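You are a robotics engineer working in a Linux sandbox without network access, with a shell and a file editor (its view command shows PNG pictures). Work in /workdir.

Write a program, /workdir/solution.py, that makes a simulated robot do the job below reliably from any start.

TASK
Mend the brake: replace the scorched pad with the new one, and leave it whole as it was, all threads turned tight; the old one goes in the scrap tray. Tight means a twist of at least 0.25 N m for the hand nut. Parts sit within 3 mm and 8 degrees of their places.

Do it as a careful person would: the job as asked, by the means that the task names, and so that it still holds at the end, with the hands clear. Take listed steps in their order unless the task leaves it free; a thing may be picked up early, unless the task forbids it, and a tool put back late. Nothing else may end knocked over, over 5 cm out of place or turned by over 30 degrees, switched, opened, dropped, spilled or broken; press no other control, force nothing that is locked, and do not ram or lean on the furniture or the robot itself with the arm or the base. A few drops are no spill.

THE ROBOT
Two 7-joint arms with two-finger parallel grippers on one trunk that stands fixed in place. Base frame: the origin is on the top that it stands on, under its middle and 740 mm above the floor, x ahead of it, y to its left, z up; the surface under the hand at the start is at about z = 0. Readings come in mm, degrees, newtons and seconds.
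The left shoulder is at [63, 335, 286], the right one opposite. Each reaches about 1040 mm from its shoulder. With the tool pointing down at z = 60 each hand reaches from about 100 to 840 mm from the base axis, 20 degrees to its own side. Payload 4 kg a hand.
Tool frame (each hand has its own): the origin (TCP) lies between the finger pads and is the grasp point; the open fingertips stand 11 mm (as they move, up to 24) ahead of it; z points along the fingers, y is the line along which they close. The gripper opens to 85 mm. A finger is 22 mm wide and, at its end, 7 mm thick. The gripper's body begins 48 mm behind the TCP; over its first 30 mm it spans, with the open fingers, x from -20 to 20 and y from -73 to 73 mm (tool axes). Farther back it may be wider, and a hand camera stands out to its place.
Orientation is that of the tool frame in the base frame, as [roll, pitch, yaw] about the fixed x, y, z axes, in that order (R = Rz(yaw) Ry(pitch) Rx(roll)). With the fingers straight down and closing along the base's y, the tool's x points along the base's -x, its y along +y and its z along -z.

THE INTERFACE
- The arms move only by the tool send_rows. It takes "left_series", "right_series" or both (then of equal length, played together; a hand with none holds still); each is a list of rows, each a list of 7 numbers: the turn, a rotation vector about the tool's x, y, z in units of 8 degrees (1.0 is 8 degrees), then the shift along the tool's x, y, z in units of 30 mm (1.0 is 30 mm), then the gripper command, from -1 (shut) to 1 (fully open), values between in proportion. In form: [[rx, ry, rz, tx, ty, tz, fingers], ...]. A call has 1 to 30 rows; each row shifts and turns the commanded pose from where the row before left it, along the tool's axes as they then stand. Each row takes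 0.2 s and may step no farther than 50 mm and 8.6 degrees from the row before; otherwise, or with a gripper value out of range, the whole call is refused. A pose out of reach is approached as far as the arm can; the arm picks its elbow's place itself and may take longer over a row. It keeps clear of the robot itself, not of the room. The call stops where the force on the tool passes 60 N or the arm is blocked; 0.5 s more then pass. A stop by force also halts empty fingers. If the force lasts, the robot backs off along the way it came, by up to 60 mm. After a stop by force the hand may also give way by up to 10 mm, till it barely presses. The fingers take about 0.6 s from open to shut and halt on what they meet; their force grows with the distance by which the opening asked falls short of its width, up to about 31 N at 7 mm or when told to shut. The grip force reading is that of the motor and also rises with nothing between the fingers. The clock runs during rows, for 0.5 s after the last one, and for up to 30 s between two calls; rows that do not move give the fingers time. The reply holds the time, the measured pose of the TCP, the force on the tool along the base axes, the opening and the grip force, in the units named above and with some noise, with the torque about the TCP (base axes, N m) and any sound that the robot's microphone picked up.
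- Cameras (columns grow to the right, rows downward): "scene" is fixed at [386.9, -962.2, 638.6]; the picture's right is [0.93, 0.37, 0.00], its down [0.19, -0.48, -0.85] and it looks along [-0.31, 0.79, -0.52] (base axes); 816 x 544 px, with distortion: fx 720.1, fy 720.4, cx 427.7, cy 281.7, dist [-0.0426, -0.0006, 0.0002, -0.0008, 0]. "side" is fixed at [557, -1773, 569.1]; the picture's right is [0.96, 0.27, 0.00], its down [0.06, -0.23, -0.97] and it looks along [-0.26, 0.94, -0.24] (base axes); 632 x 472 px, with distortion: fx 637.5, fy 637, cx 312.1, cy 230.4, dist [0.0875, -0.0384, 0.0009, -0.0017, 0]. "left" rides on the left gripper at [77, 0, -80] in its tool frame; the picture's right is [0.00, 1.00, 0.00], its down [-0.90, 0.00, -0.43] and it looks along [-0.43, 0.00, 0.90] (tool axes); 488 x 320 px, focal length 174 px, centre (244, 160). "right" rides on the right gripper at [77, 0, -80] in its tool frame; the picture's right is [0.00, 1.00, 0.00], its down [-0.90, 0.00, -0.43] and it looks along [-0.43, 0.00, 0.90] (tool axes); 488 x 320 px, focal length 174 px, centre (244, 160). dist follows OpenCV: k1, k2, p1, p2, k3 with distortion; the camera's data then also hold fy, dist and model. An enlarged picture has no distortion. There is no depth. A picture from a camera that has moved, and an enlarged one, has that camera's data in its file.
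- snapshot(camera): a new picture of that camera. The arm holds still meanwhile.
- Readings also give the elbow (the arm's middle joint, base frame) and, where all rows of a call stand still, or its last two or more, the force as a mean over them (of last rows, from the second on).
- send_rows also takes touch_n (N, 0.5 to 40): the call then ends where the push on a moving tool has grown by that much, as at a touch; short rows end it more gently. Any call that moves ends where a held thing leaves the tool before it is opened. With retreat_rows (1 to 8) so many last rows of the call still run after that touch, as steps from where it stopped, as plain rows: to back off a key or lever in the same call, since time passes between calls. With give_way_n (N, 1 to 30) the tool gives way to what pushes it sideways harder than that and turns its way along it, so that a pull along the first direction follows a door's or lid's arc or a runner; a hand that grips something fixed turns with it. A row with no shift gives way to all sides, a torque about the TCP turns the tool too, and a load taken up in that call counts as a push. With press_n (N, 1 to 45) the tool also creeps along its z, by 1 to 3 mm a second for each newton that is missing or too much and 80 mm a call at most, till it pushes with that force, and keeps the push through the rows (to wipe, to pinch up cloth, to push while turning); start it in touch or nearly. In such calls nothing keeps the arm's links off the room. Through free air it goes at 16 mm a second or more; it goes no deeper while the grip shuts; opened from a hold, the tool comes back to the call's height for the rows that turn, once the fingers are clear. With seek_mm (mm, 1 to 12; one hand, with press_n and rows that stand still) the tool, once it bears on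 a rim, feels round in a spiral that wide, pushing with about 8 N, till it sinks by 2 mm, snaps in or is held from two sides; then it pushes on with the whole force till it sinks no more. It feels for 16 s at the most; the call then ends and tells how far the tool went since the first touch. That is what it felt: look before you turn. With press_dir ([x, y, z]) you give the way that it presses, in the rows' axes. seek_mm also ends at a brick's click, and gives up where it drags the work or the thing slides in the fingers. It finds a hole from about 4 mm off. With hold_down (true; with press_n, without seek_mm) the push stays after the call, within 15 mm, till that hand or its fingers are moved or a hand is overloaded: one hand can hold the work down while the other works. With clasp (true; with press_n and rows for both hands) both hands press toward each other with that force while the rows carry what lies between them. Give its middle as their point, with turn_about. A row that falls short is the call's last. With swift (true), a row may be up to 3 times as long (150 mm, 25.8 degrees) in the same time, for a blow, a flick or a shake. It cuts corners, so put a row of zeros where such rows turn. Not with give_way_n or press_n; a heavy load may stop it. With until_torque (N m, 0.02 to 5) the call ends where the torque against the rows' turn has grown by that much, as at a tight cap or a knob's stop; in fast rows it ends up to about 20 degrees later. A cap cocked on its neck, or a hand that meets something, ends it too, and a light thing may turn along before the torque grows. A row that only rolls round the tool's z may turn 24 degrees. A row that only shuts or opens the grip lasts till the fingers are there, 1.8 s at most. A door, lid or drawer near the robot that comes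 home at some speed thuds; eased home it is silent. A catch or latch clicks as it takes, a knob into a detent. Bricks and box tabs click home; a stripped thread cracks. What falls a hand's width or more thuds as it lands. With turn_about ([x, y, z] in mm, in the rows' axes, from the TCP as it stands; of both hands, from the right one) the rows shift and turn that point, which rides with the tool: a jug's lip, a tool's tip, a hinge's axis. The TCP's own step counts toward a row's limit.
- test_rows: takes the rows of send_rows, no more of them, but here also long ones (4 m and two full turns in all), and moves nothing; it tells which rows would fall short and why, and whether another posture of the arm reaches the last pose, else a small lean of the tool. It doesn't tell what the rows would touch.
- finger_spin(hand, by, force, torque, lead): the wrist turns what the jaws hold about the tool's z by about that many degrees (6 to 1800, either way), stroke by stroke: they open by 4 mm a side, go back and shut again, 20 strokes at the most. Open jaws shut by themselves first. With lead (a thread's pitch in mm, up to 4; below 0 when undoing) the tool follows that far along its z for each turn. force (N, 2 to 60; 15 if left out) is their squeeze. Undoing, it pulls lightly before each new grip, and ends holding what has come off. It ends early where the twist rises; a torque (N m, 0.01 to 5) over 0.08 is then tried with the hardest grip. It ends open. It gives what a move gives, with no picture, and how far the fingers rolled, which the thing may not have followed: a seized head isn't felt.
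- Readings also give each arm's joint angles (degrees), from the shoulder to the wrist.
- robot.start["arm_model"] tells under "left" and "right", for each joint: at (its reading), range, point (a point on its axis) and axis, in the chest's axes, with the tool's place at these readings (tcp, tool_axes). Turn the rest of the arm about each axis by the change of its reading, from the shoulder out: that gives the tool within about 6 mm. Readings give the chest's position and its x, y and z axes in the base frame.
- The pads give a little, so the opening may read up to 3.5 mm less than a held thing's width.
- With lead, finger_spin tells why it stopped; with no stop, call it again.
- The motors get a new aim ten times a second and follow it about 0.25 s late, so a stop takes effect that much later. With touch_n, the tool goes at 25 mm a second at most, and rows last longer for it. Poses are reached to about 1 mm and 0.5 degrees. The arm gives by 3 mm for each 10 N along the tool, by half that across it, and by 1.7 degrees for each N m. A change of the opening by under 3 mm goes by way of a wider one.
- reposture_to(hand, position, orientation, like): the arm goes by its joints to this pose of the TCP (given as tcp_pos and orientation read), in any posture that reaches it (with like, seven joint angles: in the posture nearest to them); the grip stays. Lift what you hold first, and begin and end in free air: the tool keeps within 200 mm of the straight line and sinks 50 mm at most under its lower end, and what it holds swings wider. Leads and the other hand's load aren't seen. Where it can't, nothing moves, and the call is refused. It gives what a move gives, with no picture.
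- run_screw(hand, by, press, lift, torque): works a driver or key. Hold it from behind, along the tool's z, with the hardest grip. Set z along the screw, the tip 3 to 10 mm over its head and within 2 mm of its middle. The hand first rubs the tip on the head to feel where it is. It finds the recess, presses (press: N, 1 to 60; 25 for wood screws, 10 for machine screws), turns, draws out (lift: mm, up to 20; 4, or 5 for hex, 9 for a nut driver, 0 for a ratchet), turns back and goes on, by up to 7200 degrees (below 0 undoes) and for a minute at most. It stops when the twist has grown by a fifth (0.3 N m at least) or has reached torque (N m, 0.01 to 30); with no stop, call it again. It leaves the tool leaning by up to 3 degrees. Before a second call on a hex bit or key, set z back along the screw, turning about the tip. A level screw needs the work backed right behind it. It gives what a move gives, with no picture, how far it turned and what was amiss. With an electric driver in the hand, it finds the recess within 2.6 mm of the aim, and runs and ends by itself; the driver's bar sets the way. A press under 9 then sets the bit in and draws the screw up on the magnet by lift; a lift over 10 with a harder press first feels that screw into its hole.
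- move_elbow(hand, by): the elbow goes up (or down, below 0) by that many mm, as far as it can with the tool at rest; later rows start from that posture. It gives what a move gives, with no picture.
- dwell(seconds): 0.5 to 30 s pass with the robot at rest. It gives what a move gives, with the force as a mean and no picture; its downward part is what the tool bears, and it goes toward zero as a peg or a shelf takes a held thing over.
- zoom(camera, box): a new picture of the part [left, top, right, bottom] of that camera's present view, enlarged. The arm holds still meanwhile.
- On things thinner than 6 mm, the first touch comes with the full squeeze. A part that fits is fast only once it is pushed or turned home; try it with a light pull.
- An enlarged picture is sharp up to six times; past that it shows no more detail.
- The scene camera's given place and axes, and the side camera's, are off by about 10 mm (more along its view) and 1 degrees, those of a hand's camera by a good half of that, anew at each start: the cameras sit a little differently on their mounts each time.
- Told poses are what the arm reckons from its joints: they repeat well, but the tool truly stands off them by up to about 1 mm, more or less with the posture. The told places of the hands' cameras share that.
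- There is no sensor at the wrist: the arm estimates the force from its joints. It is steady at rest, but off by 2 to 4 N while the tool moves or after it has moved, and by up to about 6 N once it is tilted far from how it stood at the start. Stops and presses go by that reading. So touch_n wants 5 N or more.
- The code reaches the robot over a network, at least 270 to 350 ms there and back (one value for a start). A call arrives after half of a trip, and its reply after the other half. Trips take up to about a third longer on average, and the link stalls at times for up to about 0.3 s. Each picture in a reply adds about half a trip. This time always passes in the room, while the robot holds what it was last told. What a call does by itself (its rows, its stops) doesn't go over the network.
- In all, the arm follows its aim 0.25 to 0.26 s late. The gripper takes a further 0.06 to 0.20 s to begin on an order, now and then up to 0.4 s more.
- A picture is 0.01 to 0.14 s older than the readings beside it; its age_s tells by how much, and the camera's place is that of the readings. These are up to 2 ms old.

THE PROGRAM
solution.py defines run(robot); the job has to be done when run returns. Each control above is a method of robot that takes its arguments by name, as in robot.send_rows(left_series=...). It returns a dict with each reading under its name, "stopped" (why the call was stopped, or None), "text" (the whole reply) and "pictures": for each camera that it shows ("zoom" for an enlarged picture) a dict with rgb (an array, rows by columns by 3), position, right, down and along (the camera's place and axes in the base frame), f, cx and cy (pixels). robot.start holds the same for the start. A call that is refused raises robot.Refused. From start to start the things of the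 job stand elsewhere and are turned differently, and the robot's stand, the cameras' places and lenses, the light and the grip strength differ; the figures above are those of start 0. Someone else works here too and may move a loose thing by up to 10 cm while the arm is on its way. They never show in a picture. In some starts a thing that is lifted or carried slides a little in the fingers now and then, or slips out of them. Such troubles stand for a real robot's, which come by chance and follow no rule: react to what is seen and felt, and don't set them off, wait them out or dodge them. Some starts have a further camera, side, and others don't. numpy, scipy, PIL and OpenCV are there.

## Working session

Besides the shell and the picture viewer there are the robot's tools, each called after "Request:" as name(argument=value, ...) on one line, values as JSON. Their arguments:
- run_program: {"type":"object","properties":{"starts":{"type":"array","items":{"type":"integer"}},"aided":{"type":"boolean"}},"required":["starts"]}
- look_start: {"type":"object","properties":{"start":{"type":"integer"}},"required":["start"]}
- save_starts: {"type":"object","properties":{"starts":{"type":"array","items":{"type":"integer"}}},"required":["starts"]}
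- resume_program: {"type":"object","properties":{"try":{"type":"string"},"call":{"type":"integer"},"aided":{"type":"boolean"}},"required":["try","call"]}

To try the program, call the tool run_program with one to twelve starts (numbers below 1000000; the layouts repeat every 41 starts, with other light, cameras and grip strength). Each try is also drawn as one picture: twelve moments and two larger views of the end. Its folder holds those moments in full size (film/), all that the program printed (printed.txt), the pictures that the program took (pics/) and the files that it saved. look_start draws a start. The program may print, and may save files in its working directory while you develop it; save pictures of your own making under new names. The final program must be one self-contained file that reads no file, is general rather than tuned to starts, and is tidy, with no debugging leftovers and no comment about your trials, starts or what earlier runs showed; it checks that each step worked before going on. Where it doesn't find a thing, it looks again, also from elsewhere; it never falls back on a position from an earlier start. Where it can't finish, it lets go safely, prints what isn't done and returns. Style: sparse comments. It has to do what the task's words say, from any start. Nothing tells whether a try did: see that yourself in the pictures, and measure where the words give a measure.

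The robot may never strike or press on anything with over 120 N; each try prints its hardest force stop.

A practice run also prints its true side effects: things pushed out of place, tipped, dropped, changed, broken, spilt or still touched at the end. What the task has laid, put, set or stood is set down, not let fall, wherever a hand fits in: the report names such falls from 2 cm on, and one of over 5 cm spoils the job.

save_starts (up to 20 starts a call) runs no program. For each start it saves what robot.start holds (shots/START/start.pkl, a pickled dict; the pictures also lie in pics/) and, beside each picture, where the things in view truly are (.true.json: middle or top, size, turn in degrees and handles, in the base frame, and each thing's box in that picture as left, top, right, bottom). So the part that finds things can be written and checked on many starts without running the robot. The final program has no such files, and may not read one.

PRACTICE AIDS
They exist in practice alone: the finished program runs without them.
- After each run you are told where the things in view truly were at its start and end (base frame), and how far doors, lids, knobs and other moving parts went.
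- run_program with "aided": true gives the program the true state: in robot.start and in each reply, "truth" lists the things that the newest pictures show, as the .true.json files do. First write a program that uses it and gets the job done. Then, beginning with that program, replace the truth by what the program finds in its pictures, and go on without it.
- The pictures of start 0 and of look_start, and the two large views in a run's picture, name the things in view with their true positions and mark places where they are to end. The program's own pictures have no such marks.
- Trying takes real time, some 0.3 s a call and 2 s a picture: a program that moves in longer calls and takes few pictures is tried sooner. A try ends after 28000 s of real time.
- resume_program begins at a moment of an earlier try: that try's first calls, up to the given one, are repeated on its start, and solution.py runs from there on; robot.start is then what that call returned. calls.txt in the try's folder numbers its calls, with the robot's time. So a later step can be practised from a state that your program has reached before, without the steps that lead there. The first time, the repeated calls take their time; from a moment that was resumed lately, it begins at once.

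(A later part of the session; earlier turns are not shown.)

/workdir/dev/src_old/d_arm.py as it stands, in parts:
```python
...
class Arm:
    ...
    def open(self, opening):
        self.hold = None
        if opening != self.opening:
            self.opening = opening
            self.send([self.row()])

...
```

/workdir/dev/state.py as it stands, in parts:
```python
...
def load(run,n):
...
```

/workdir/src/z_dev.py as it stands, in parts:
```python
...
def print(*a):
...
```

```bash
cd /workdir && cat src/a_model.py src/c_room.py
```

```text
"""Replace the scorched pad of the coil feed brake.

Lengths are in mm, angles in degrees. A tool pose is [x, y, z, heading, lean]: the heading is
where the hand's camera stands, the lean is about the closing line and raises that camera.
"""
import re
from dataclasses import dataclass
from itertools import islice

import cv2
import numpy as np
from scipy import ndimage
from scipy.optimize import least_squares
from scipy.spatial.transform import Rotation

UP = np.array([0.0, 0.0, 1.0])
OPEN, SHUT = 85.0, 0.0


class Trouble(Exception):
    """A step did not work."""


class Blocked(Trouble):
    """An arm met something that it should not have."""


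class NoWay(Trouble):
    """No route leads to where an arm is wanted."""


# ---------------------------------------------------------------- geometry

def wrap(angle):
    return (angle + 180.0) % 360.0 - 180.0


def norm(v):
    return np.linalg.norm(v, axis=-1)


def bearing(v):
    return np.degrees(np.arctan2(v[..., 1], v[..., 0]))


def angle_between(a, b):
    return np.degrees(np.arctan2(norm(np.cross(a, b)), (a * b).sum(-1)))


def level(angle):
    a = np.radians(angle)
    return np.stack([np.cos(a), np.sin(a), np.zeros_like(a)], -1)


def at(xy, z=0.0):
    return np.array([xy[0], xy[1], z], float)


def turned(angle):
    return np.stack([level(angle), level(angle + 90.0), level(angle) * 0 + UP], -1)


def tipped(tilt, towards):
    return Rotation.from_euler("yz", [tilt, towards], degrees=True).as_matrix()


def rotation(vector):
    return Rotation.from_rotvec(vector, degrees=True).as_matrix()


def tool_axes(heading, lean):
    out, t = level(heading), np.radians(lean)[..., None]
    x = np.cos(t) * out + np.sin(t) * UP
    z = np.sin(t) * out - np.cos(t) * UP
    return np.stack([x, np.cross(z, x), z], -1)


def raised(pose, by):
    """The pose moved up by a height, or by a vector."""
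    return pose + np.r_[by if np.ndim(by) else by * UP, 0, 0]


def grid(*axes):
    return np.stack(np.meshgrid(*axes, indexing="ij"), -1).reshape(-1, len(axes))


def span(half, step):
    n = int(round(half / step))
    return np.arange(-n, n + 1) * float(step)


def square(half, step, heights=(0.0,)):
    return grid(span(half, step), span(half, step), heights)


def circle(radius, z, n):
    return radius * level(np.arange(n) * 360.0 / n) + z * UP


def rectangle(half, z):
    return np.array([(sx * half[0], sy * half[1], z) for sx, sy in ((-1, -1), (1, -1), (1, 1), (-1, 1))])


def outline(corners, n):
    """Points along the sides of a polygon, and the sides' directions."""
    a = np.array(corners, float)
    side = np.roll(a, -1, 0) - a
    points = a[:, None] + np.linspace(0.08, 0.92, n)[None, :, None] * side[:, None]
    return points.reshape(-1, 3), np.repeat(side / norm(side)[:, None], n, 0)


def in_base(points, place):
    """Points of a thing that stands on the bench at [x, y, yaw]."""
    return points @ turned(place[2]).T + at(place)


def in_thing(points, place):
    return (points - at(place)) @ turned(place[2])


# ---------------------------------------------------------------- the things

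@dataclass(frozen=True)
class Part:
    name: str
    colour: str
    half: float         # half its height
    barrels: tuple      # (radius, bottom, top) about its middle, from the lowest up
    bore: float
    width: float        # between the shut fingers
    opening: float      # of the fingers round it
    depth: float        # how far the fingertips reach past its middle
    seat: float         # height of its middle in the brake
    lobes: int = 0

    @property
    def radius(self):
        return max(self.barrels)[0]

    @property
    def reversible(self):
        return len(self.barrels) == 1

    def standoff(self, tilt):
        """Height of its middle over what it rests on."""
        t = np.radians(tilt)
        return self.half * abs(np.cos(t)) + self.radius * abs(np.sin(t))


NUT = Part("hand nut", "black", 9.0, ((15.2, -8.7, -5), (20.0, -5, 8.5)), 5.3, 41.5, 57.0, 6.5, 102.0, lobes=7)
COLLAR = Part("thrust collar", "brass", 5.0, ((19.6, -4.5, 4.5),), 10.7, 38.5, 54.0, 3.5, 88.0)
SPRING = Part("brake spring", "red", 10.0, ((17.2, -8, 8),), 10.8, 33.5, 50.0, 7.0, 73.0)
PLATE = Part("pressure plate", "steel", 10.5, ((60.0, -10.5, -5.5), (18.3, -5.5, 10.5)), 10.7, 36.5, 53.0, 3.5, 52.5)
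OLD_PAD = Part("scorched pad", "black", 10.0, ((14.0, -9.5, 9.5),), 0.0, 28.0, 39.0, 0.0, 32.0)
NEW_PAD = Part("new pad", "orange", 10.0, ((14.0, -9.5, 9.5),), 0.0, 28.0, 39.0, 0.0, 32.0)
STACK = (PLATE, SPRING, COLLAR, NUT)

BASE_HALF, BASE_TOP = (85.0, 85.0), 10.0
DISC = (68.5, 10.0, 21.5)
SHAFT = ((10.0, 22.0, 89.0), (5.0, 89.0, 107.5))
POCKETS, PAD_TOP = circle(44.0, NEW_PAD.seat, 6), NEW_PAD.seat + NEW_PAD.half
PITCH, THREAD_START = 1.5, 111.0
TRAY_HALF, TRAY_RIM, TRAY_FLOOR = (60.0, 50.0), 30.0, 4.0
LEAFLET_HALF, LEAFLET_FOOT, LEAFLET_RIDGE, LEAFLET_TOP = 210.0, 96.5, 37.5, 265.0
LEAFLET_FACE = np.array([(-LEAFLET_HALF, -LEAFLET_FOOT, 0), (LEAFLET_HALF, -LEAFLET_FOOT, 0),
                         (LEAFLET_HALF, LEAFLET_RIDGE, LEAFLET_TOP), (-LEAFLET_HALF, LEAFLET_RIDGE, LEAFLET_TOP)])
LEAFLET_SOLID = np.vstack([outline(LEAFLET_FACE, 9)[0], LEAFLET_FACE, rectangle((LEAFLET_HALF, LEAFLET_FOOT), 0)])
ARM_BASE = np.vstack([circle(46, z, 16) for z in range(0, 200, 20)])
MAST_ROD = np.array([(-5.0, 0, 110), (-160, 0, 740)])
MAST_SOLIDS = (np.vstack([circle(46, z, 12) for z in (0, 90)]), grid([-117, 73], [-30, 30], [85, 125]),
               (np.linspace(*MAST_ROD, 20)[:, None] + circle(21, 0, 8)).reshape(-1, 3))


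@dataclass
class Lie:
    """Where a part's middle is, and how far and which way its top is tipped."""
    middle: np.ndarray
    tilt: float = 0.0
    towards: float = 0.0

    @property
    def axes(self):
        return tipped(self.tilt, self.towards)


# ---------------------------------------------------------------- the hand

UPPER_ARM, FOREARM, WRIST = 421.0, 314.5, 309.6
HAND_CAMERA = np.array([77.0, 0.0, -80.0])
HAND_CAMERA_AXES = np.array([[0, 1, 0], [-0.9027, 0, -0.4304], [-0.4304, 0, 0.9027]]).T


def tip_ahead(opening):
    """How far the fingertips stand ahead of the TCP."""
    return np.sqrt(57.1 ** 2 - (opening / 2 - 5.3) ** 2) - 32.3


def finger_solids(opening):
    """Corners of the convex pieces of the gripper that its own camera sees, in the tool frame."""
    tip, y = tip_ahead(opening), opening / 2
    pieces = [grid([-38, 38], [-42, 42], [-70, -52]), grid([-20, 20], [-42, 42], [-70, -46])]
    for s in (-1, 1):
        pieces += [np.vstack([grid([-11.5, 11.5], [s * y, s * (y + 7.5)], [tip - 42, tip - 5]),
                              grid([-8, 8], [s * y, s * (y + 7.5)], [tip - 1.5])]),
                   grid([-9, 9], [s * (y + 6), s * (y + 14)], [tip - 42, tip - 11]),
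                   np.vstack([grid([-15, 15], [s * y, s * (y + 20)], [tip - 37]),
                              grid([-21, 21], [s * 5, s * 78], [-60])])]
    return pieces


def hand_balls(opening):
    """[x, y, z, radius] of balls that fill the wrist, the cameras and the gripper, in the tool frame."""
    tip, y = tip_ahead(opening), opening / 2
    balls = [(0, 0, z, 39) for z in range(-105, -270, -32)]
    balls += [(0, 0, -WRIST, 55), (0, 0, -66, 20), (82, 0, -92, 19), (85, 0, -112, 19), (55, 0, -100, 14),
              (-44, 0, -92, 13), (-44, 0, -114, 13), (58, 0, -152, 22)]
    for s in (-1, 1):
        balls += [(58, s * 28, -152, 22), (0, s * 25, -64, 21), (0, s * (40 + 0.14 * opening), -62, 21),
                  (0, s * (y + 12), tip - 48, 17), (0, s * (y + 7), tip - 29, 11)]
        for side in (-1, 1):
            balls += [(4 * side, s * (y + 7), tip - 16, 7.5), (6 * side, s * (y + 3.5), tip - 5, 5)]
    return np.array(balls, float)


# ---------------------------------------------------------------- the room

def joined(a, b):
    """Distance to what two solids share, from the distances to each."""
    return np.hypot(np.maximum(a, 0), np.maximum(b, 0)) + np.minimum(np.maximum(a, b), 0)


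def to_post(points, xy, radius, top):
    return joined(norm(points[..., :2] - xy[:2]) - radius, points[..., 2] - top)


def to_rectangle(points, place, half):
    beyond = abs(in_thing(points, place)[..., :2]) - half
    return joined(beyond[..., 0], beyond[..., 1])


def to_block(points, place, half, top):
    return joined(to_rectangle(points, place, half), points[..., 2] - top)


def to_rod(points, a, b, radius):
    t = np.clip(((points - a) * (b - a)).sum(-1) / ((b - a) ** 2).sum(-1), 0, 1)
    return norm(points - a - t[..., None] * (b - a)) - radius


def to_barrel(points, lie, radius, bottom, top):
    own = (points - lie.middle) @ lie.axes
    return joined(norm(own[..., :2]) - radius, np.maximum(bottom - own[..., 2], own[..., 2] - top))


def to_leaflet(points, place):
    x, y, z = np.moveaxis(in_thing(points, place), -1, 0)
    slopes = [((s * y - LEAFLET_FOOT) * LEAFLET_TOP + z * run) / np.hypot(LEAFLET_TOP, run)
              for s, run in ((-1, LEAFLET_FOOT + LEAFLET_RIDGE), (1, LEAFLET_FOOT - LEAFLET_RIDGE))]
    return joined(abs(x) - LEAFLET_HALF, np.max(slopes + [z - LEAFLET_TOP], 0))


def to_mast(points):
    return np.min([to_post(points, np.zeros(2), 45, 90), to_block(points, np.array([-22.0, 0, 0]), (93, 28), 110),
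                   to_rod(points, *MAST_ROD, 18)], 0)


def to_shoulder(points, shoulder):
    return np.minimum(to_rod(points, at(shoulder, 40), shoulder, 47), norm(points - shoulder) - 60)


def highest_elbow(shoulder, wrist):
    reach = norm(wrist - shoulder)[..., None]
    ahead = (wrist - shoulder) / reach
    along = (UPPER_ARM ** 2 - FOREARM ** 2 + reach ** 2) / (2 * reach)
    above = UP - ahead[..., 2:] * ahead
    above /= norm(above)[..., None]
    return shoulder + along * ahead + np.sqrt(np.maximum(UPPER_ARM ** 2 - along ** 2, 0)) * above


SIDES = np.array([0.0, 90.0, 180.0, 270.0])


class Room:
    """What is known to be on the bench. The brake, the leaflet and the tray stand at [x, y, yaw]."""

    def __init__(self):
        self.shoulders = []
        self.brake = self.leaflet = self.tray = None
        self.reach = None       # of the bench from the brake, to its four sides
        self.pocket = None      # the middle of the pad that is to be replaced
        self.sound_pads = None
        self.parts = {}
        self.lost = {}          # where each missing part was last known to be
        self.kept_free = []     # (for which part, spot, radius)

    @property
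    def stud(self):
        return at(self.brake)

    def seat(self, part):
        return at(self.brake, part.seat) if part in STACK else self.pocket

    def seated(self, part):
        lie, seat = self.parts[part], self.seat(part)
        slack = [7, 7, 3.5] if part in STACK else 3.5
        return seat is not None and not lie.tilt and norm((lie.middle - seat) / slack) < 1

    def on_brake(self, part):
        return norm(at(self.parts[part].middle) - self.stud) < DISC[0] + part.radius

    def in_tray(self, part):
        middle = self.parts[part].middle
        return to_rectangle(middle, self.tray, TRAY_HALF) < -8 and middle[2] < TRAY_RIM

    def lose(self, part, middle):
        self.parts.pop(part, None)
        self.lost[part] = middle

    def put(self, part, lie):
        self.lost.pop(part, None)
        self.parts[part] = lie
        resting = part.standoff(lie.tilt) + TRAY_FLOOR * self.in_tray(part)
        if self.seated(part):
            self.parts[part] = Lie(self.seat(part))
        elif lie.middle[2] < resting + 7 and to_rectangle(lie.middle, self.brake, BASE_HALF) > part.radius:
            self.parts[part] = Lie(at(lie.middle, resting), lie.tilt, lie.towards)

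    def could_rest(self, part, middles):
        """Whether the part would be on something, and not inside it."""
        gap = self.gap(middles, ["shaft"] * bool(part.bore))
        borne = np.minimum(self.gap(middles), middles[..., 2] - 2) < min(np.hypot(part.radius, part.half), 25) + 2
        return borne & (gap > part.half - 6.5) & (self.to_robot(middles) > 5)

    def admits(self, part, lie):
        """Whether the part can lie like this, give or take the error of a picture."""
        sunk = -self.gap(0.8 * body_of(part).points @ lie.axes.T + lie.middle, ["shaft", "leaflet"]).min()
        return sunk < 6.5 and self.could_rest(part, lie.middle + square(2, 2, span(2, 2))).any()

    def to_robot(self, points):
        return np.min([to_mast(points)] + [to_shoulder(points, shoulder) for shoulder in self.shoulders], 0)

    def solids(self, points):
        """For each thing: what it is, its top, and how far the points are from it, less a margin."""
        yield "leaflet", LEAFLET_TOP, to_leaflet(points, self.leaflet) - 6 - 0.045 * np.minimum(points[..., 2], 250)
        yield "brake", BASE_TOP, to_block(points, self.brake, BASE_HALF, BASE_TOP + 2) - 2
        yield "brake", DISC[2], to_post(points, self.brake, DISC[0], DISC[2]) - 2
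        for radius, _, top in SHAFT:
            yield "shaft", top, to_post(points, self.brake, radius, top) - 3
        if self.sound_pads is None:
            yield "pads", PAD_TOP, to_post(points, self.brake, PLATE.radius, PAD_TOP) - 2
        else:
            for pad in self.sound_pads:
                yield "pads", PAD_TOP, to_post(points, pad, NEW_PAD.radius, PAD_TOP) - 2
        if self.tray is not None:
            wall = abs(to_rectangle(points, self.tray, TRAY_HALF) + 3) - 3
            yield "tray", TRAY_RIM, joined(wall, points[..., 2] - TRAY_RIM) - 3
        for part, lie in self.parts.items():
            for radius, bottom, top in part.barrels:
                summit = lie.middle[2] + (part.standoff(lie.tilt) if lie.tilt else top)
                yield part, summit, to_barrel(points, lie, radius, bottom, top) - 2.5

    def gap(self, points, skip=(), floor=0.0):
        """How far the points are from the things that rise above `floor`."""
        if self.brake is None:
            return points[..., 2] - LEAFLET_TOP - 10
        return np.min([np.where(top > floor, gap, np.inf) for thing, top, gap in self.solids(points)
                       if thing not in skip], 0)

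    def before_wall(self, points):
        """The wall runs along the back of the bench, behind the leaflet and both shoulders."""
        if self.brake is None:
            return points[..., 0] + 300
        limit = max(self.reach[1], in_thing(np.array(self.shoulders), self.brake)[:, 1].max() + 75)
        return limit - in_thing(points, self.brake)[..., 1]

    def footprints(self):
        """Points that must be on the bench, since something stands there."""
        feet = [circle(45, 0, 8) + at(xy) for xy in [(0, 0), *self.shoulders]]
        feet += [in_base(LEAFLET_SOLID, self.leaflet), in_base(rectangle(BASE_HALF, 0), self.brake)]
        return np.vstack(feet)

    def free_spots(self, part, near):
        """Middles for a part on the open bench, with the cost of each."""
        spots = square(450, 10, [3.0]) + self.stud
        inside = (self.reach - (spots - self.stud) @ level(self.brake[2] + SIDES).T).min(1) - part.radius
        gaps = [self.gap(spots), self.to_robot(spots + 50 * UP) - 8, to_rectangle(spots, self.tray, TRAY_HALF) - 4]
        gaps += [to_post(spots, spot, radius, np.inf) for owner, spot, radius in self.kept_free if owner is not part]
        gap = np.min(gaps, 0) - part.radius
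        cost = 0.3 * norm(spots - near) + 2.5 * np.maximum(32 - gap, 0) + 0.8 * np.maximum(80 - inside, 0)
        cost += sum(50 * (to_rod(at(shoulder), self.stud, spots, 110) < 0) for shoulder in self.shoulders)
        spots[:, 2] = part.half
        good = (inside > 0) & (gap > 5)
        return spots[good], cost[good]
```

```bash
cd /workdir && cat src/e_look.py src/z_dev.py; cat dev/L; ls runs | tail -15
```

```text
# ---------------------------------------------------------------- looking

HIGH, LOW, NEAR = 300.0, 190.0, 165.0


class Lookout:
    """Finds the things and keeps the room up to date."""

    def __init__(self, robot):
        self.robot, self.room = robot, Room()
        readings = dict(robot.start)
        left, right = self.arms = [Arm(robot, readings, self.room, name) for name in ("left", "right")]
        left.other, right.other = right, left
        self.main = self.arm = left
        self.views = []         # wide ones, of the search in hand
        self.viewpoints = []
        self.just_found = set()

    def use(self, arm, *places):
        if arm is not self.arm:
            self.arm.stand_aside([self.room.stud, *places])
            self.arm = arm

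    def fixed_views(self):
        names = [name for name in ("scene", "side") if name in self.robot.start["pictures"]]
        return [View(self.robot.snapshot(camera=name)["pictures"][name]) for name in names]

    def of_bench(self, view):
        for solid in (in_base(LEAFLET_SOLID, self.room.leaflet), *MAST_SOLIDS):
            view.hide(solid)
        return view

    def overlook(self, target, height):
        """Brings a hand's camera over a place, to see it from a new side; tells whether it could."""
        for arm in (self.arm, self.arm.other)[:1 if self.arm.hold else 2]:
            goals, cost = self.lookouts(arm, target, height)
            if not (arm.spare(goals, 0, arm.opening, ["arm"]) > 0).any():
                continue
            self.use(arm, target)
            if arm.approach(goals, cost) is not None:
                axes, tcp = arm.tool()
                self.viewpoints.append((target, tcp + axes @ HAND_CAMERA))
                return True
        return False

    def lookouts(self, arm, target, height):
        """Tool poses from which the hand's camera sees a place, and their costs."""
        goals = grid(span(280, 40) + target[0], span(280, 40) + target[1], [height, height + 60], HEADINGS[::2], [0.0])
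        axes = tool_axes(goals[:, 3], goals[:, 4])
        ray = goals[:, :3] + axes @ HAND_CAMERA - target
        right, down, along = np.einsum("ni,nij->jn", -ray, axes @ HAND_CAMERA_AXES)
        framed = (abs(right) < 0.7 * along) & (-0.6 * along < down) & (down < -0.05 * along)
        goals, ray = goals[framed], ray[framed]
        line = target + np.linspace(0.1, 0.9, 12)[:, None] * ray[:, None]
        blocked = np.min([self.room.to_robot(line), self.room.gap(line, ["shaft", *STACK[1:]]) + 12], (0, 2)) < 12
        cost = 1.5 * abs(angle_between(ray, UP) - 18) + 200 * blocked
        cost += 0.3 * goals[:, 2] + 0.05 * norm(goals[:, :3] - arm.pose()[:3])
        for seen, eye in self.viewpoints:
            if norm(seen - target) < 40:
                cost += 4 * np.maximum(38 - angle_between(ray, eye - target), 0)
        return goals, cost

    def widen_search(self, place):
        """Adds a view of the bench round a place, from a new side."""
        self.overlook(at(place, 20), HIGH)
        self.views = self.views[-8:] + [self.of_bench(self.arm.look())]

    # ---- the brake, the leaflet, the bench and the tray

    def survey(self):
        pictures = self.robot.start["pictures"]
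        self.views = [View(pictures[name]) for name in ("scene", "side") if name in pictures]
        for arm in self.arms:
            arm.camera.calibrate(pictures[arm.name], arm.width)
            self.views.append(arm.camera.view(pictures[arm.name], arm.width))
        homes, tried = [arm.pose() for arm in self.arms], []

        def untried(spots):
            return np.prod([norm(spots - spot) > 70 for spot in tried], 0)

        for x, turn in ((250, 0), (330, 70), (200, -70), (330, 140), (200, -140)):
            for arm, (_, y, _, heading, _) in zip(self.arms, homes):
                goals = grid(x + span(40, 40), np.clip(y, -500, 500) + span(40, 40), [380], heading + turn + span(20, 20), [0])
                arm.approach(goals, norm(goals - goals.mean(0)))
                arm.calibrate()
            self.views += [arm.look() for arm in self.arms] + self.fixed_views()
            for near in vote(self.views, brake_look, untried):
                if self.place_brake(near):
                    return
                tried.append(near)
        raise Trouble("the brake is not in sight")

    def look_round(self, spot):
        arm, views = self.main, []
        out = bearing(spot - arm.shoulder)
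        for twist in np.sign(arm.polar(arm.pose())[3]) * np.array([115, 0, -115]):
            back, across, turn = grid(np.arange(0.0, 220, 40), span(80, 40), span(30, 10)).T
            tcp = at(spot, HIGH + 5) - back[:, None] * level(out) + across[:, None] * level(out + 90)
            if arm.approach(np.c_[tcp, out + twist + turn, 0 * turn], 0.3 * np.hypot(back, across) + abs(turn)) is not None:
                views.append(arm.look())
        return views

    def place_brake(self, near):
        room = self.room
        self.main = self.arm = max(self.arms, key=lambda arm: norm(at(arm.shoulder) - near))
        self.main.other.stand_aside([near])
        close = self.look_round(near)
        self.views += close + self.fixed_views()
        results = [align(view, WHOLE_BRAKE, near, 45, 5, np.arange(0.0, 90, 7.5)) for view in close]
        brake, met = max(results, key=lambda result: result[1], default=(None, 0))
        if met < 0.5:
            return False
        room.leaflet, met = find_leaflet(self.views, brake)
        if met < 0.5:
            self.views += self.look_round(at(brake + room.leaflet) / 2)
            room.leaflet, _ = find_leaflet(self.views, brake)
        brake[2] += 90 * np.round(wrap(room.leaflet[2] - brake[2]) / 90)
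        room.brake = brake
        self.views = [self.of_bench(view) for view in self.views]
        by_hand = [view for view in self.views if not view.fixed]
        room.reach = np.array([bench_reach(by_hand, brake, side, room.footprints()) for side in SIDES])
        room.parts = {part: Lie(room.seat(part)) for part in STACK}
        return True

    def tray_in(self, views):
        """Looks for the tray in these views; tells whether it is there."""
        nears = vote(views, tray_look, count=2) + ([] if self.room.tray is None else [at(self.room.tray)])
        results = [measure_tray(view, near) for near in nears for view in views
                   if not view.fixed and view.share("red", near + patch(30, 20)) > 0.4]
        tray, merit = max(results, key=lambda result: result[1], default=(None, 0))
        if merit > 0.3:
            self.room.tray = tray
        return merit > 0.3

    def find_tray(self):
        for _ in range(4):
            if self.views and self.tray_in(self.views):
                return
            self.views += [self.of_bench(view) for view in self.fixed_views()]
            self.widen_search((vote(self.views, tray_look) or [self.room.stud])[0])
        raise Trouble("the scrap tray is not in sight")

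    def centre_on_nut(self):
        """Sights the nut from two sides, which tells the stud's place from the error in the camera's."""
        arm, room, rows, places = self.main, self.room, [], []
        goals = raised(grasps(NUT, [room.seat(NUT)], HEADINGS, [0.0]), 45)
        for side in (90, -90):
            arm.go(goals, abs(wrap(HEADINGS - bearing(room.stud - arm.shoulder) - side)), opening=NUT.opening)
            seen = measure_shifted(arm.look(room.seat(NUT)), NUT, room.parts[NUT], 10)
            if seen is None:
                raise Trouble("the hand nut is not in sight")
            rows.append(np.c_[np.eye(2), arm.tool()[0][:2, :2]])
            places.append(seen.middle[:2])
        solved = np.linalg.lstsq(np.vstack(rows + [0.2 * np.eye(4)[2:]]), np.r_[(*places, [0, 0])], rcond=None)[0]
        room.brake[:2] = solved[:2]
        arm.camera.eye = arm.camera.eye - at(solved[2:])
        room.parts.update({part: Lie(room.seat(part)) for part in STACK})

    def find_scorched_pad(self):
        arm, room = self.main, self.room
        self.use(arm)
        self.overlook(at(room.brake, PAD_TOP), NEAR)
        view = arm.look(at(room.brake, 35), 90)
        place, met = align(view, OPEN_BRAKE, room.stud, 2, 2, np.arange(0.0, 60, 3))
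        pads = in_base(POCKETS, at(room.brake, place[2]))
        sound = view.share("orange", pads[:, None] + patch(9, NEW_PAD.half))
        if met < 0.4 or np.sort(sound)[1] - sound.min() < 0.3:
            raise Trouble("no scorched pad stands out")
        room.pocket, room.sound_pads = pads[sound.argmin()], np.delete(pads, sound.argmin(), 0)
        room.parts[OLD_PAD] = Lie(room.pocket)

    # ---- the loose parts

    def find(self, part):
        """Searches for a lost part: where its colour shows, where it last was, and on the brake."""
        room, last, tried = self.room, at(self.room.lost[part]), []

        def likely(spots):
            high = spots + 15 * UP
            vacant = (room.gap(high, ["tray"]) > 0) & (room.to_robot(high) > 0)
            visits = sum(norm(spots - seen * [1, 1, 0]) < 35 for seen, _ in self.viewpoints)
            return vacant * np.exp(-norm(spots - last) / 300) * 0.7 ** visits

        if self.viewpoints:
            self.views += [self.of_bench(view) for view in self.fixed_views()]
        self.widen_search(last)
        for near in vote(self.views, part_look(part), likely, 2) + [last, room.stud]:
            if any(norm(near - spot) < 25 for spot in tried):
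                continue
            tried.append(near)
            lie = self.examine(part, near)
            if lie:
                room.put(part, lie)
                self.just_found.add(part)
                self.views, self.viewpoints = [], []
                return
        raise Trouble(f"the {part.name} is not to be found")

    def examine(self, part, near):
        """The lie of a part that rests on anything near this place, from two sides; None if it is not there."""
        target, views = at(near, 30), []
        for _ in range(2):
            if not self.overlook(target, LOW):
                return None
            views.append(self.arm.look(target, 90 + part.radius))
        middles = square(60, 4, np.arange(part.half, 125, 4)) + near
        lies = measure_tumbled(views, part, middles[self.room.could_rest(part, middles)])
        return next((lie for lie in lies if self.room.admits(part, lie)), None)

    def sight(self, part, lie, half=12.0):
        """Measures a part from close above. It is lost if it is not within `half` of this lie."""
        seen = measure_shifted(self.arm.look(lie.middle), part, lie, half)
        trusted = part in self.just_found
        self.just_found.discard(part)
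        if not seen and not trusted:
            self.room.lose(part, lie.middle)
            raise Trouble(f"the {part.name} is not where it should be")
        self.room.put(part, seen or lie)


# ======== development only
import traceback as _tb, pickle as _pickle, time as _time
np.set_printoptions(precision=1, suppress=True, linewidth=220)
_S = {"clock": 0, "n": 0, "truth": {}, "job": None, "met": [], "rec": [], "faults": []}
_FAULTS = __FAULTS__


def _fmt(a):
    if isinstance(a, Lie):
        return "%s tilt %.0f/%.0f" % (a.middle, a.tilt, a.towards)
    return "%.2f" % a if isinstance(a, (float, np.floating)) else a.name if isinstance(a, Part) else str(a)


def note(*a):
    _print("[%d %.0f]" % (_S["n"], _S["clock"]), *map(_fmt, a), file=_log, flush=True)


_print, _log = print, open("log.txt", "w")


def print(*a):
    note("PRINT", *a)
    _print("[%d]" % _S["n"], *[str(x)[-300:] for x in a])
    j = _S["job"]
    if j:
        names = lambda d: {p.name: (vars(v) if isinstance(v, Lie) else v) for p, v in d.items()}
        room = dict(vars(j.room), parts=names(j.room.parts), lost=names(j.room.lost), kept_free=[(p and p.name, s, r) for p, s, r in j.room.kept_free])
        _pickle.dump(dict(room=room, readings={k: v for k, v in j.arm.readings.items() if k != "pictures"}, main=j.main.name, arm=j.arm.name, grasps=names(j.seat_grasps),
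                          arms=[(a.opening, a.hold and dict(vars(a.hold), part=a.hold.part.name)) for a in j.arms]), open("state_%d.pkl" % _S["n"], "wb"))
    e = __import__("sys").exc_info()[1]
    if e is not None and not isinstance(e, Trouble):
        note("TRACE", _tb.format_exc())


def _true(part):
    t = _S["truth"].get(part.name)
    return t and (t["centre"], t["tilt"], t["yaw"])


def _wrap(owner, name, after=None, before=None):
    f = owner[name] if isinstance(owner, dict) else getattr(owner, name)

    def g(*a, **k):
        if before:
            before(*a, **k)
        r = f(*a, **k)
        if after:
            after(r, *a, **k)
        return r
    if isinstance(owner, dict):
        owner[name] = g
    else:
        setattr(owner, name, g)


def _mets():
    m, _S["met"] = _S["met"], []
    return "met " + " ".join("%.2f" % v for v in m[:8])


def _keep(kind, views, part, arg, r):
    _S["rec"].append(dict(kind=kind, n=_S["n"], part=part.name, truth=_S["truth"].get(part.name), arg=arg, got=r and vars(r),
                          views=[dict(n=v._n, eye=v.eye, axes=v.axes, grey=v.grey, free=np.packbits(v.free > 0)) for v in views]))


_G = globals()
_wrap(View, "__init__", lambda r, v, p: setattr(v, "_n", p.get("_n", 0)))
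_wrap(_G, "fit", lambda r, *a: _S["met"].append(r[2]) if len(a) > 5 and len(a[5]) > 3 else None)
_wrap(_G, "evidence", lambda r, *a: _S["met"].extend(r))
_wrap(_G, "measure_shifted", lambda r, v, p, lie, half, *a: (note("shifted", p, lie.middle, half, "->", r, _mets(), "true", _true(p)),
                                                         _keep("shifted", [v], p, (vars(lie), half), r)), lambda *a: _mets())
_wrap(_G, "measure_tumbled", lambda r, v, p, m: (note("tumbled", p, len(m), "->", len(r), *r[:2], _mets(), "true", _true(p)),
                                                 _keep("tumbled", v, p, m.astype(np.float16), r and r[0])), lambda *a: _mets())
_wrap(_G, "align", lambda r, *a: note("align", *r))
_wrap(_G, "vote", lambda r, v, *a, **k: note("vote", len(v), [p[:2] for p in r]))
_wrap(HandCamera, "calibrate", lambda r, c, *a: note("mount", c.eye - HAND_CAMERA, _mets()), lambda *a: _mets())
_wrap(Lookout, "place_brake", lambda r, j, *a: note("room", j.room.brake, "leaflet", j.room.leaflet, "reach", j.room.reach))
_wrap(Lookout, "centre_on_nut", lambda r, j: note("centred", j.room.brake, j.main.camera.eye - HAND_CAMERA, _true(NUT)))
_wrap(Job, "achieve", None, lambda j, s, *a: note("STEP", s.__name__, *a))
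_wrap(Job, "__init__", lambda r, j, robot: _S.update(job=j))
_wrap(Arm, "feel_down", lambda r, a, h, *f, **k: note("felt", h, r, a.hold and a.hold.part, a.hold and a.held_middle()))
_wrap(Arm, "take_hold", lambda r, a, p, lie: (note("HOLD", a.name, p, a.hold.offset, a.hold.lean, a.width), _S.update(holds=_S.get("holds", []) + [p.name], rows=0)))
_wrap(Arm, "lose_hold", None, lambda a: note("DROP", a.hold.part, a.held_middle()))


def _elbow(r, h):
    j = _S["job"]
    if not j or j.room.brake is None:
        return ""
    a = [a for a in j.arms if a.name == h][0]
    e = np.array(r[h + "_elbow"])
    w = np.array(r[h + "_tcp_pos"]) - WRIST * Rotation.from_euler("xyz", r[h + "_orientation"], degrees=True).as_matrix()[:, 2]
    pts = np.vstack([np.linspace(a.shoulder, e, 10)[3:], np.linspace(e, w, 8)])
    gap = to_leaflet(pts, j.room.leaflet).min() - 48, j.room.before_wall(e) - 48, to_mast(pts).min() - 48
    return "EL %.0f %.0f %.0f" % gap if min(gap) < 60 else ""


class _Spy:
    def __init__(self, robot):
        self._r, self.start, self.Refused = robot, robot.start, robot.Refused
        key = tuple(np.round(robot.start["right_tcp_pos"][:2]).astype(int))
        _S["faults"] = [list(f) for k, fs in _FAULTS.items() if norm(np.subtract(k, key)) < 2.5 for f in fs]

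    def _fault(self, kw):
        """(part, n-th hold, rows into the carry, lean): opens the fingers for a moment."""
        job = _S["job"]
        hold = job and job.arm.hold
        if not hold or len(kw) > 1:
            return kw
        (side, rows), = kw.items()
        for f in _S["faults"]:
            if f[0] == hold.part.name and _S["holds"].count(f[0]) == f[1] and _S["rows"] + len(rows) > f[2]:
                _S["faults"].remove(f)
                k = max(f[2] - _S["rows"], 0)
                note("INJECT", f)
                tip = [[0, np.sign(f[3]), 0, 0, 0, 0, -1]] * int(abs(f[3]) / 8)
                back = [[0, -np.sign(f[3]), 0, 0, 0, 0, -1]] * len(tip)
                loose = [[0, 0, 0, 0, 0, 0, (hold.part.width + 7) / 42.5 - 1]] + [[0] * 6 + [(hold.part.width + 7) / 42.5 - 1]] * 3
                for part in (rows[:k], tip, loose, [r[:6] + loose[0][6:] for r in back]):
                    if part:
                        self._r.send_rows(**{side: part})
                        _S["n"] += 1
                return {side: [[0, 0, 0, 0, 0, 0, -1]]}
        _S["rows"] += len(rows)
        return kw

    def __getattr__(self, name):
        def call(**kw):
            if name == "send_rows":
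                kw = self._fault(kw)
            before = _S["job"] and dict(_S["job"].arm.readings)
            aims = _S["job"] and {a.name: a.aim for a in _S["job"].arms}
            r = getattr(self._r, name)(**kw)
            if before and name in ("send_rows", "move_elbow"):
                h = kw.get("hand") or ("left" if "left_series" in kw else "right")
                _S.setdefault("moves", []).append(dict(n=_S["n"] + 1, name=name, hand=h, kw=kw, aim=aims[h], q0=before[h + "_joint angles"], q1=r[h + "_joint angles"],
                                                       e1=r[h + "_elbow"], p1=r[h + "_tcp_pos"], stopped=r["stopped"], short="out of reach" in r["text"], dt=r["clock"] - before["clock"]))
            _S["n"] += 1
            _S["clock"] = r.get("clock", _S["clock"])
            for p in r.get("pictures", {}).values():
                p["_n"] = _S["n"]
            for t in r.get("truth", []):
                if "centre" in t:
                    old = _S["truth"].get(t["name"])
                    if old and t["name"] != "pad" and norm(np.subtract(old["centre"], t["centre"])) > 8 and max(old["foot_top_z"][0], t["foot_top_z"][0]) < 2:
                        note("MOVED", t["name"], old["centre"], t["centre"], "last seen", old["n"])
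                    t["n"] = _S["n"]
                    _S["truth"][t["name"]] = t
            if name == "test_rows":
                if "fall short" in r["text"]:
                    note("   test:", r["text"][:170])
            elif name not in ("zoom", "snapshot"):
                h = kw.get("hand") or ("left" if "left_series" in kw else "right")
                extra = [l[:150] for l in r["text"].split("\n") if not l.startswith(("left_", "right_", "chest", "clock")) and "joints allow" not in l]
                opts = {k: v for k, v in kw.items() if not k.endswith("series") and k not in ("hand", "press_dir")}
                note("  ", name[:4], h[0], len(kw.get(h + "_series", [])), opts or "", r[h + "_tcp_pos"], np.array(r[h + "_orientation"]), "F", r[h + "_contact_force"],
                     "Tz", r[h + "_torque"][2], "w", r[h + "_gripper_width"], "q3", r[h + "_joint angles"][2], "q6", r[h + "_joint angles"][5], _elbow(r, h), extra or "")
            return r
        return call


_run = run


def run(robot):
    try:
        _run(_Spy(robot))
    except Exception:
        print(_tb.format_exc())
    _pickle.dump(_S["rec"], open("rec.pkl", "wb"))
    _pickle.dump((robot.start["arm_model"], robot.start["chest position"], _S.get("moves")), open("moves.pkl", "wb"))
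#!/bin/bash
# L run from to
awk -v a=$2 -v b=$3 '{n=substr($1,2)+0} n>=a && n<=b' /workdir/runs/$1/log.txt | sed -e 's/the commanded pose.*//; s/ q3 [-0-9.]* q6 [-0-9.]*//; s/ q3 [-0-9.]*//; s/the force on the tool changed.*/touch/; s/  */ /g; s/ Tz [-0-9.]*//' | cut -c1-${4:-170}
032_start221
032_start222
032_start223
033_start224
033_start225
033_start226
033_start227
033_start228
033_start229
033_start230
033_start231
033_start232
033_start233
033_start234
033_start240
```

```bash
cd /workdir && awk '{n=substr($1,2)+0} n>=188 && n<=204' runs/033_start225/log.txt | cut -c1-260; echo; awk '{n=substr($1,2)+0} n>=120 && n<=140' runs/033_start225/log.txt | cut -c1-220; grep -h "^\[.*room" runs/033_start225/log.txt
```

```text
[188 409]    send l 1  [48.4, -148.7, 73.4] [-179.9    0.1  134.6] F [0.3, 0.0, -0.3] Tz 0.04 w 52.80 q3 -47.40 q6 53.80  
[189 411]    send l 6  [48.8, -148.9, 150.3] [-179.9    0.1  135.1] F [0.3, 0.8, -1.5] Tz 0.03 w 52.80 q3 -52.60 q6 63.40  
[190 411] shifted pressure plate [  49.7 -149.8   52.5] 12.00 -> [  48.7 -149.1   52.5] tilt 0/0 met 0.60 0.98 true ([50.0, -150.0, 53.0], 0, 99.0)
[190 411] STEP put_in brake spring
[191 414]    move l 0 {'by': 300} [48.5, -148.8, 149.8] [-179.9    0.1  135.1] F [-0.6, -1.4, -0.3] Tz -0.09 w 52.80 q3 -9.60 q6 54.50  ['left hand out of reach, approached as far as the arm can: row 1']
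[193 421]    send l 28  [-80.7, -327.4, 125.4] [ 179.5    0.5 -134.8] F [-0.1, -0.2, -2.5] Tz 0.05 w 50.00 q3 1.40 q6 80.20 EL 190 262 21 ['stops so far: 1', "stopped in row 28 (left hand): the arm was blocked (arm near the robot's body); the commanded pose is
[194 422]    send l 2  [-81.8, -329.4, 152.0] [-179.8   -0.1 -134.8] F [0.2, 0.2, -1.7] Tz -0.06 w 50.00 q3 1.40 q6 82.60 EL 201 262 23 ['stops so far: 1']
[195 424]    send l 3  [-74.8, -295.4, 151.8] [-179.8   -0.1 -134.8] F [0.4, -0.6, -0.8] Tz 0.00 w 50.00 q3 0.80 q6 75.00 EL 205 268 32 ['stops so far: 1']
[196 425]    send l 3  [-66.6, -261.1, 150.8] [-179.8   -0.1 -134.8] F [-0.8, -1.4, 0.0] Tz 0.02 w 50.00 q3 0.30 q6 69.10 EL 209 275 37 ['stops so far: 1']
[196 425] PRINT Setback: the left arm was stopped: stopped in row 28 (left hand): the arm was blocked (arm near the robot's body); the commanded pose is now the measured one.
[198 428]    send l 9  [-81.5, -329.8, 65.5] [-179.9   -0.1 -134.8] F [-0.6, 0.8, -0.7] Tz 0.00 w 50.00 q3 -2.00 q6 71.40 EL 162 266 19 ['stops so far: 1']
[199 428] shifted brake spring [ -81.3 -328.9   10. ] 12.00 -> [ -80.7 -329.1   10. ] tilt 0/0 met 0.62 0.99 true ([-80.0, -329.0, 10.0], 0, 15.0)
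[200 430]    send l 1  [-80.8, -329.2, 64.8] [-179.9   -0.2 -134.8] F [-0.6, 0.1, -0.8] Tz 0.01 w 50.00 q3 -2.00 q6 70.80 EL 163 267 21 ['stops so far: 1']
[201 432]    send l 10 {'touch_n': 8.0} [-81.1, -329.9, 27.8] [-179.8   -0.2 -134.8] F [0.3, 0.0, 0.9] Tz -0.05 w 50.00 q3 -2.20 q6 66.90 EL 146 266 16 ['stops so far: 1']
[201 432] felt 26.64 1.16 None None
[202 434]    send l 1  [-81.1, -329.9, 27.7] [-179.8   -0.2 -134.8] F [0.4, 0.1, 0.8] Tz -0.03 w 34.00 q3 -2.20 q6 66.90 EL 146 266 16 ['stops so far: 1']
[202 434] HOLD left brake spring [-0.9  0.  17.7] 0.00 34.00
[203 437]    send l 8 {'touch_n': 22} [-81.1, -329.3, 66.0] [-179.9   -0.2 -134.8] F [0.6, 0.2, -1.8] Tz -0.17 w 34.00 q3 -2.40 q6 71.00 EL 163 268 22 ['stops so far: 1']

[120 256]    send l 24  [49.5, -149.2, 148.6] [-180.    -0.2  135. ] F [0.4, 0.6, -0.3] Tz -0.01 w 52.80 q3 -52.00 q6 63.30  
[121 261]    send l 20 {'touch_n': 8.0} [49.3, -149.3, 72.8] [-180.    -0.2  135. ] F [-0.7, -0.4, -0.4] Tz -0.03 w 52.80 q3 -46.90 q6 53.90  
[121 261] felt 72.31 0.49 None None
[122 263]    send l 1  [49.4, -149.5, 73.1] [-180.    -0.2  135. ] F [-0.9, -0.7, -0.6] Tz 0.00 w 37.60 q3 -47.00 q6 53.90  
[122 263] HOLD left pressure plate [-0.5 -0.  20.6] -0.00 37.60
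[123 267]    send l 16 {'touch_n': 22} [49.4, -149.6, 150.3] [-180.    -0.2  135. ] F [0.3, -1.1, -7.2] Tz -0.07 w 37.60 q3 -52.10 q6 63.60  
[124 271]    move l 0 {'by': 300} [48.7, -148.7, 149.5] [179.8   0.2 135. ] F [0.3, -0.4, -6.5] Tz -0.02 w 37.60 q3 -9.30 q6 54.60  ['left hand out of reach, approached as far as the arm can: row 1']
[126 278]    send l 26  [-192.3, 255.5, 84.8] [180.   15.9 105.1] F [-0.3, 0.9, -5.7] Tz -0.12 w 37.60 q3 -118.50 q6 30.10  
[127 282]    send l 14 {'touch_n': 7} [-191.8, 255.2, 32.4] [179.9  15.8 105.1] F [0.0, 0.3, -3.8] Tz -0.10 w 35.90 q3 -133.60 q6 18.50  
[127 282] felt 32.29 0.11 pressure plate [-190.2  249.3   12.7]
[128 284]    send l 4  [-191.7, 255.9, 84.5] [180.   15.9 105.1] F [0.3, 1.1, -6.8] Tz -0.22 w 35.90 q3 -118.30 q6 30.10  
[128 284] PRINT Setback: the pressure plate does not come to rest there.
[129 289]    move l 0 {'by': 300} [-191.9, 255.7, 84.1] [180.   15.9 105.1] F [0.5, 0.3, -6.2] Tz -0.05 w 35.90 q3 -149.70 q6 25.00  ['left hand out of reach, approached as far as the arm can: row 1']
[131 292]    send l 9  [-75.1, 117.2, 85.0] [180.  -16.1 150.1] F [-0.2, 0.4, -5.6] Tz 0.06 w 35.90 q3 -165.30 q6 33.60 EL 211 264 36 
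[132 295]    send l 14 {'touch_n': 7} [-76.1, 116.9, 32.8] [180.  -15.8 149.9] F [-1.3, -0.3, -4.0] Tz 0.01 w 35.90 q3 -165.90 q6 26.10 EL 186 243 26 
[132 295] felt 32.58 0.22 pressure plate [-80.5 119.5  12.8]
[133 297]    send l 4  [-75.8, 117.9, 84.2] [179.9 -15.9 150. ] F [0.4, 1.2, -6.3] Tz -0.21 w 35.90 q3 -156.50 q6 36.00 EL 209 244 35 
[133 297] PRINT Setback: the pressure plate does not come to rest there.
[135 303]    send l 15  [-258.8, 302.7, 77.6] [-180.     7.9   45.1] F [-0.6, 0.1, -4.4] Tz -0.04 w 35.90 q3 -163.90 q6 17.70  
[136 306]    send l 14 {'touch_n': 7} [-258.3, 302.3, 32.4] [-180.     7.9   45.1] F [1.1, 0.1, 1.2] Tz -0.06 w 35.90 q3 -168.70 q6 7.30  ["stopped in row 14 (left hand): the force on the tool changed by as much as was a
[136 306] felt 25.07 7.33 pressure plate [-260.7  299.9   12.1]
[137 307]    send l 1  [-259.2, 302.1, 32.6] [-180.     7.9   45.2] F [0.2, -0.3, -1.3] Tz -0.17 w 52.80 q3 -168.70 q6 7.30  
[138 309]    send l 3  [-258.0, 302.4, 77.9] [-179.9    7.9   45.1] F [-0.4, 0.3, -3.3] Tz 0.01 w 52.80 q3 -164.60 q6 17.50  
[139 309] shifted pressure plate [-260.7  299.9   10.5] 20 -> [-261.4  299.8   10.5] tilt 0/0 met 0.54 0.82 true ([-261.0, 300.0, 11.0], 0, 9.0)
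[139 309] STEP find_scorched_pad
[24 30] room [  49.4 -154.1   90. ] leaflet [-210.6 -151.    85.5] reach [529.1 372.8 586.9  85. ]
[33 50] STEP make_room
```

```bash
cd /workdir && python - <<'P'
import pickle,numpy as np
np.set_printoptions(precision=2,suppress=True,linewidth=200)
m,c,mv=pickle.load(open('runs/033_start225/moves.pkl','rb'))
print(c)
for k,v in m['left'].items(): print(k,np.array(v))
print(len(mv)); print(mv[3])
P
```

```text
[0.2, 0.0, 285.8]
at [ 30.54  41.74 -11.74  45.51   7.79  93.27 141.12]
range [[-175.  175.]
 [-126.  126.]
 [-175.  175.]
 [   2.  145.]
 [-175.  175.]
 [-117.  117.]
 [-175.  175.]]
point [[  60.   330.  -128.3]
 [  62.7  334.6    0. ]
 [ 186.6  268.9  157. ]
 [ 303.2  192.9  314.9]
 [ 461.1   57.3  327.8]
 [ 543.3   -9.2  333.9]
 [ 543.3   -9.5  166.5]]
axis [[ 0.    0.   -1.  ]
 [ 0.51  0.86  0.  ]
 [ 0.57 -0.34  0.75]
 [ 0.63  0.77 -0.14]
 [ 0.78 -0.63  0.06]
 [ 0.63  0.78 -0.  ]
 [ 0.   -0.   -1.  ]]
slides [False False False False False False False]
tcp [543.4  -9.6  24.4]
tool_axes [[-1.  0. -0.]
 [ 0.  1. -0.]
 [ 0. -0. -1.]]
188
{'n': 13, 'name': 'move_elbow', 'hand': 'right', 'kw': {'hand': 'right', 'by': 300}, 'aim': (array([[-0.79,  0.61, -0.  ],
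       [ 0.61,  0.79,  0.  ],
       [-0.  ,  0.  , -1.  ]]), array([ 143.54, -802.71,  304.97])), 'q0': [-54.6, 27.0, 41.7, 77.4, -17.7, 82.3, -122.2], 'q1': [-61.7, 25.1, 29.3, 77.1, -12.1, 80.8, -127.1], 'e1': [139.9, -491.9, 666.1], 'p1': [143.4, -802.8, 304.9], 'stopped': None, 'short': True, 'dt': 1.4999999999999982}
```

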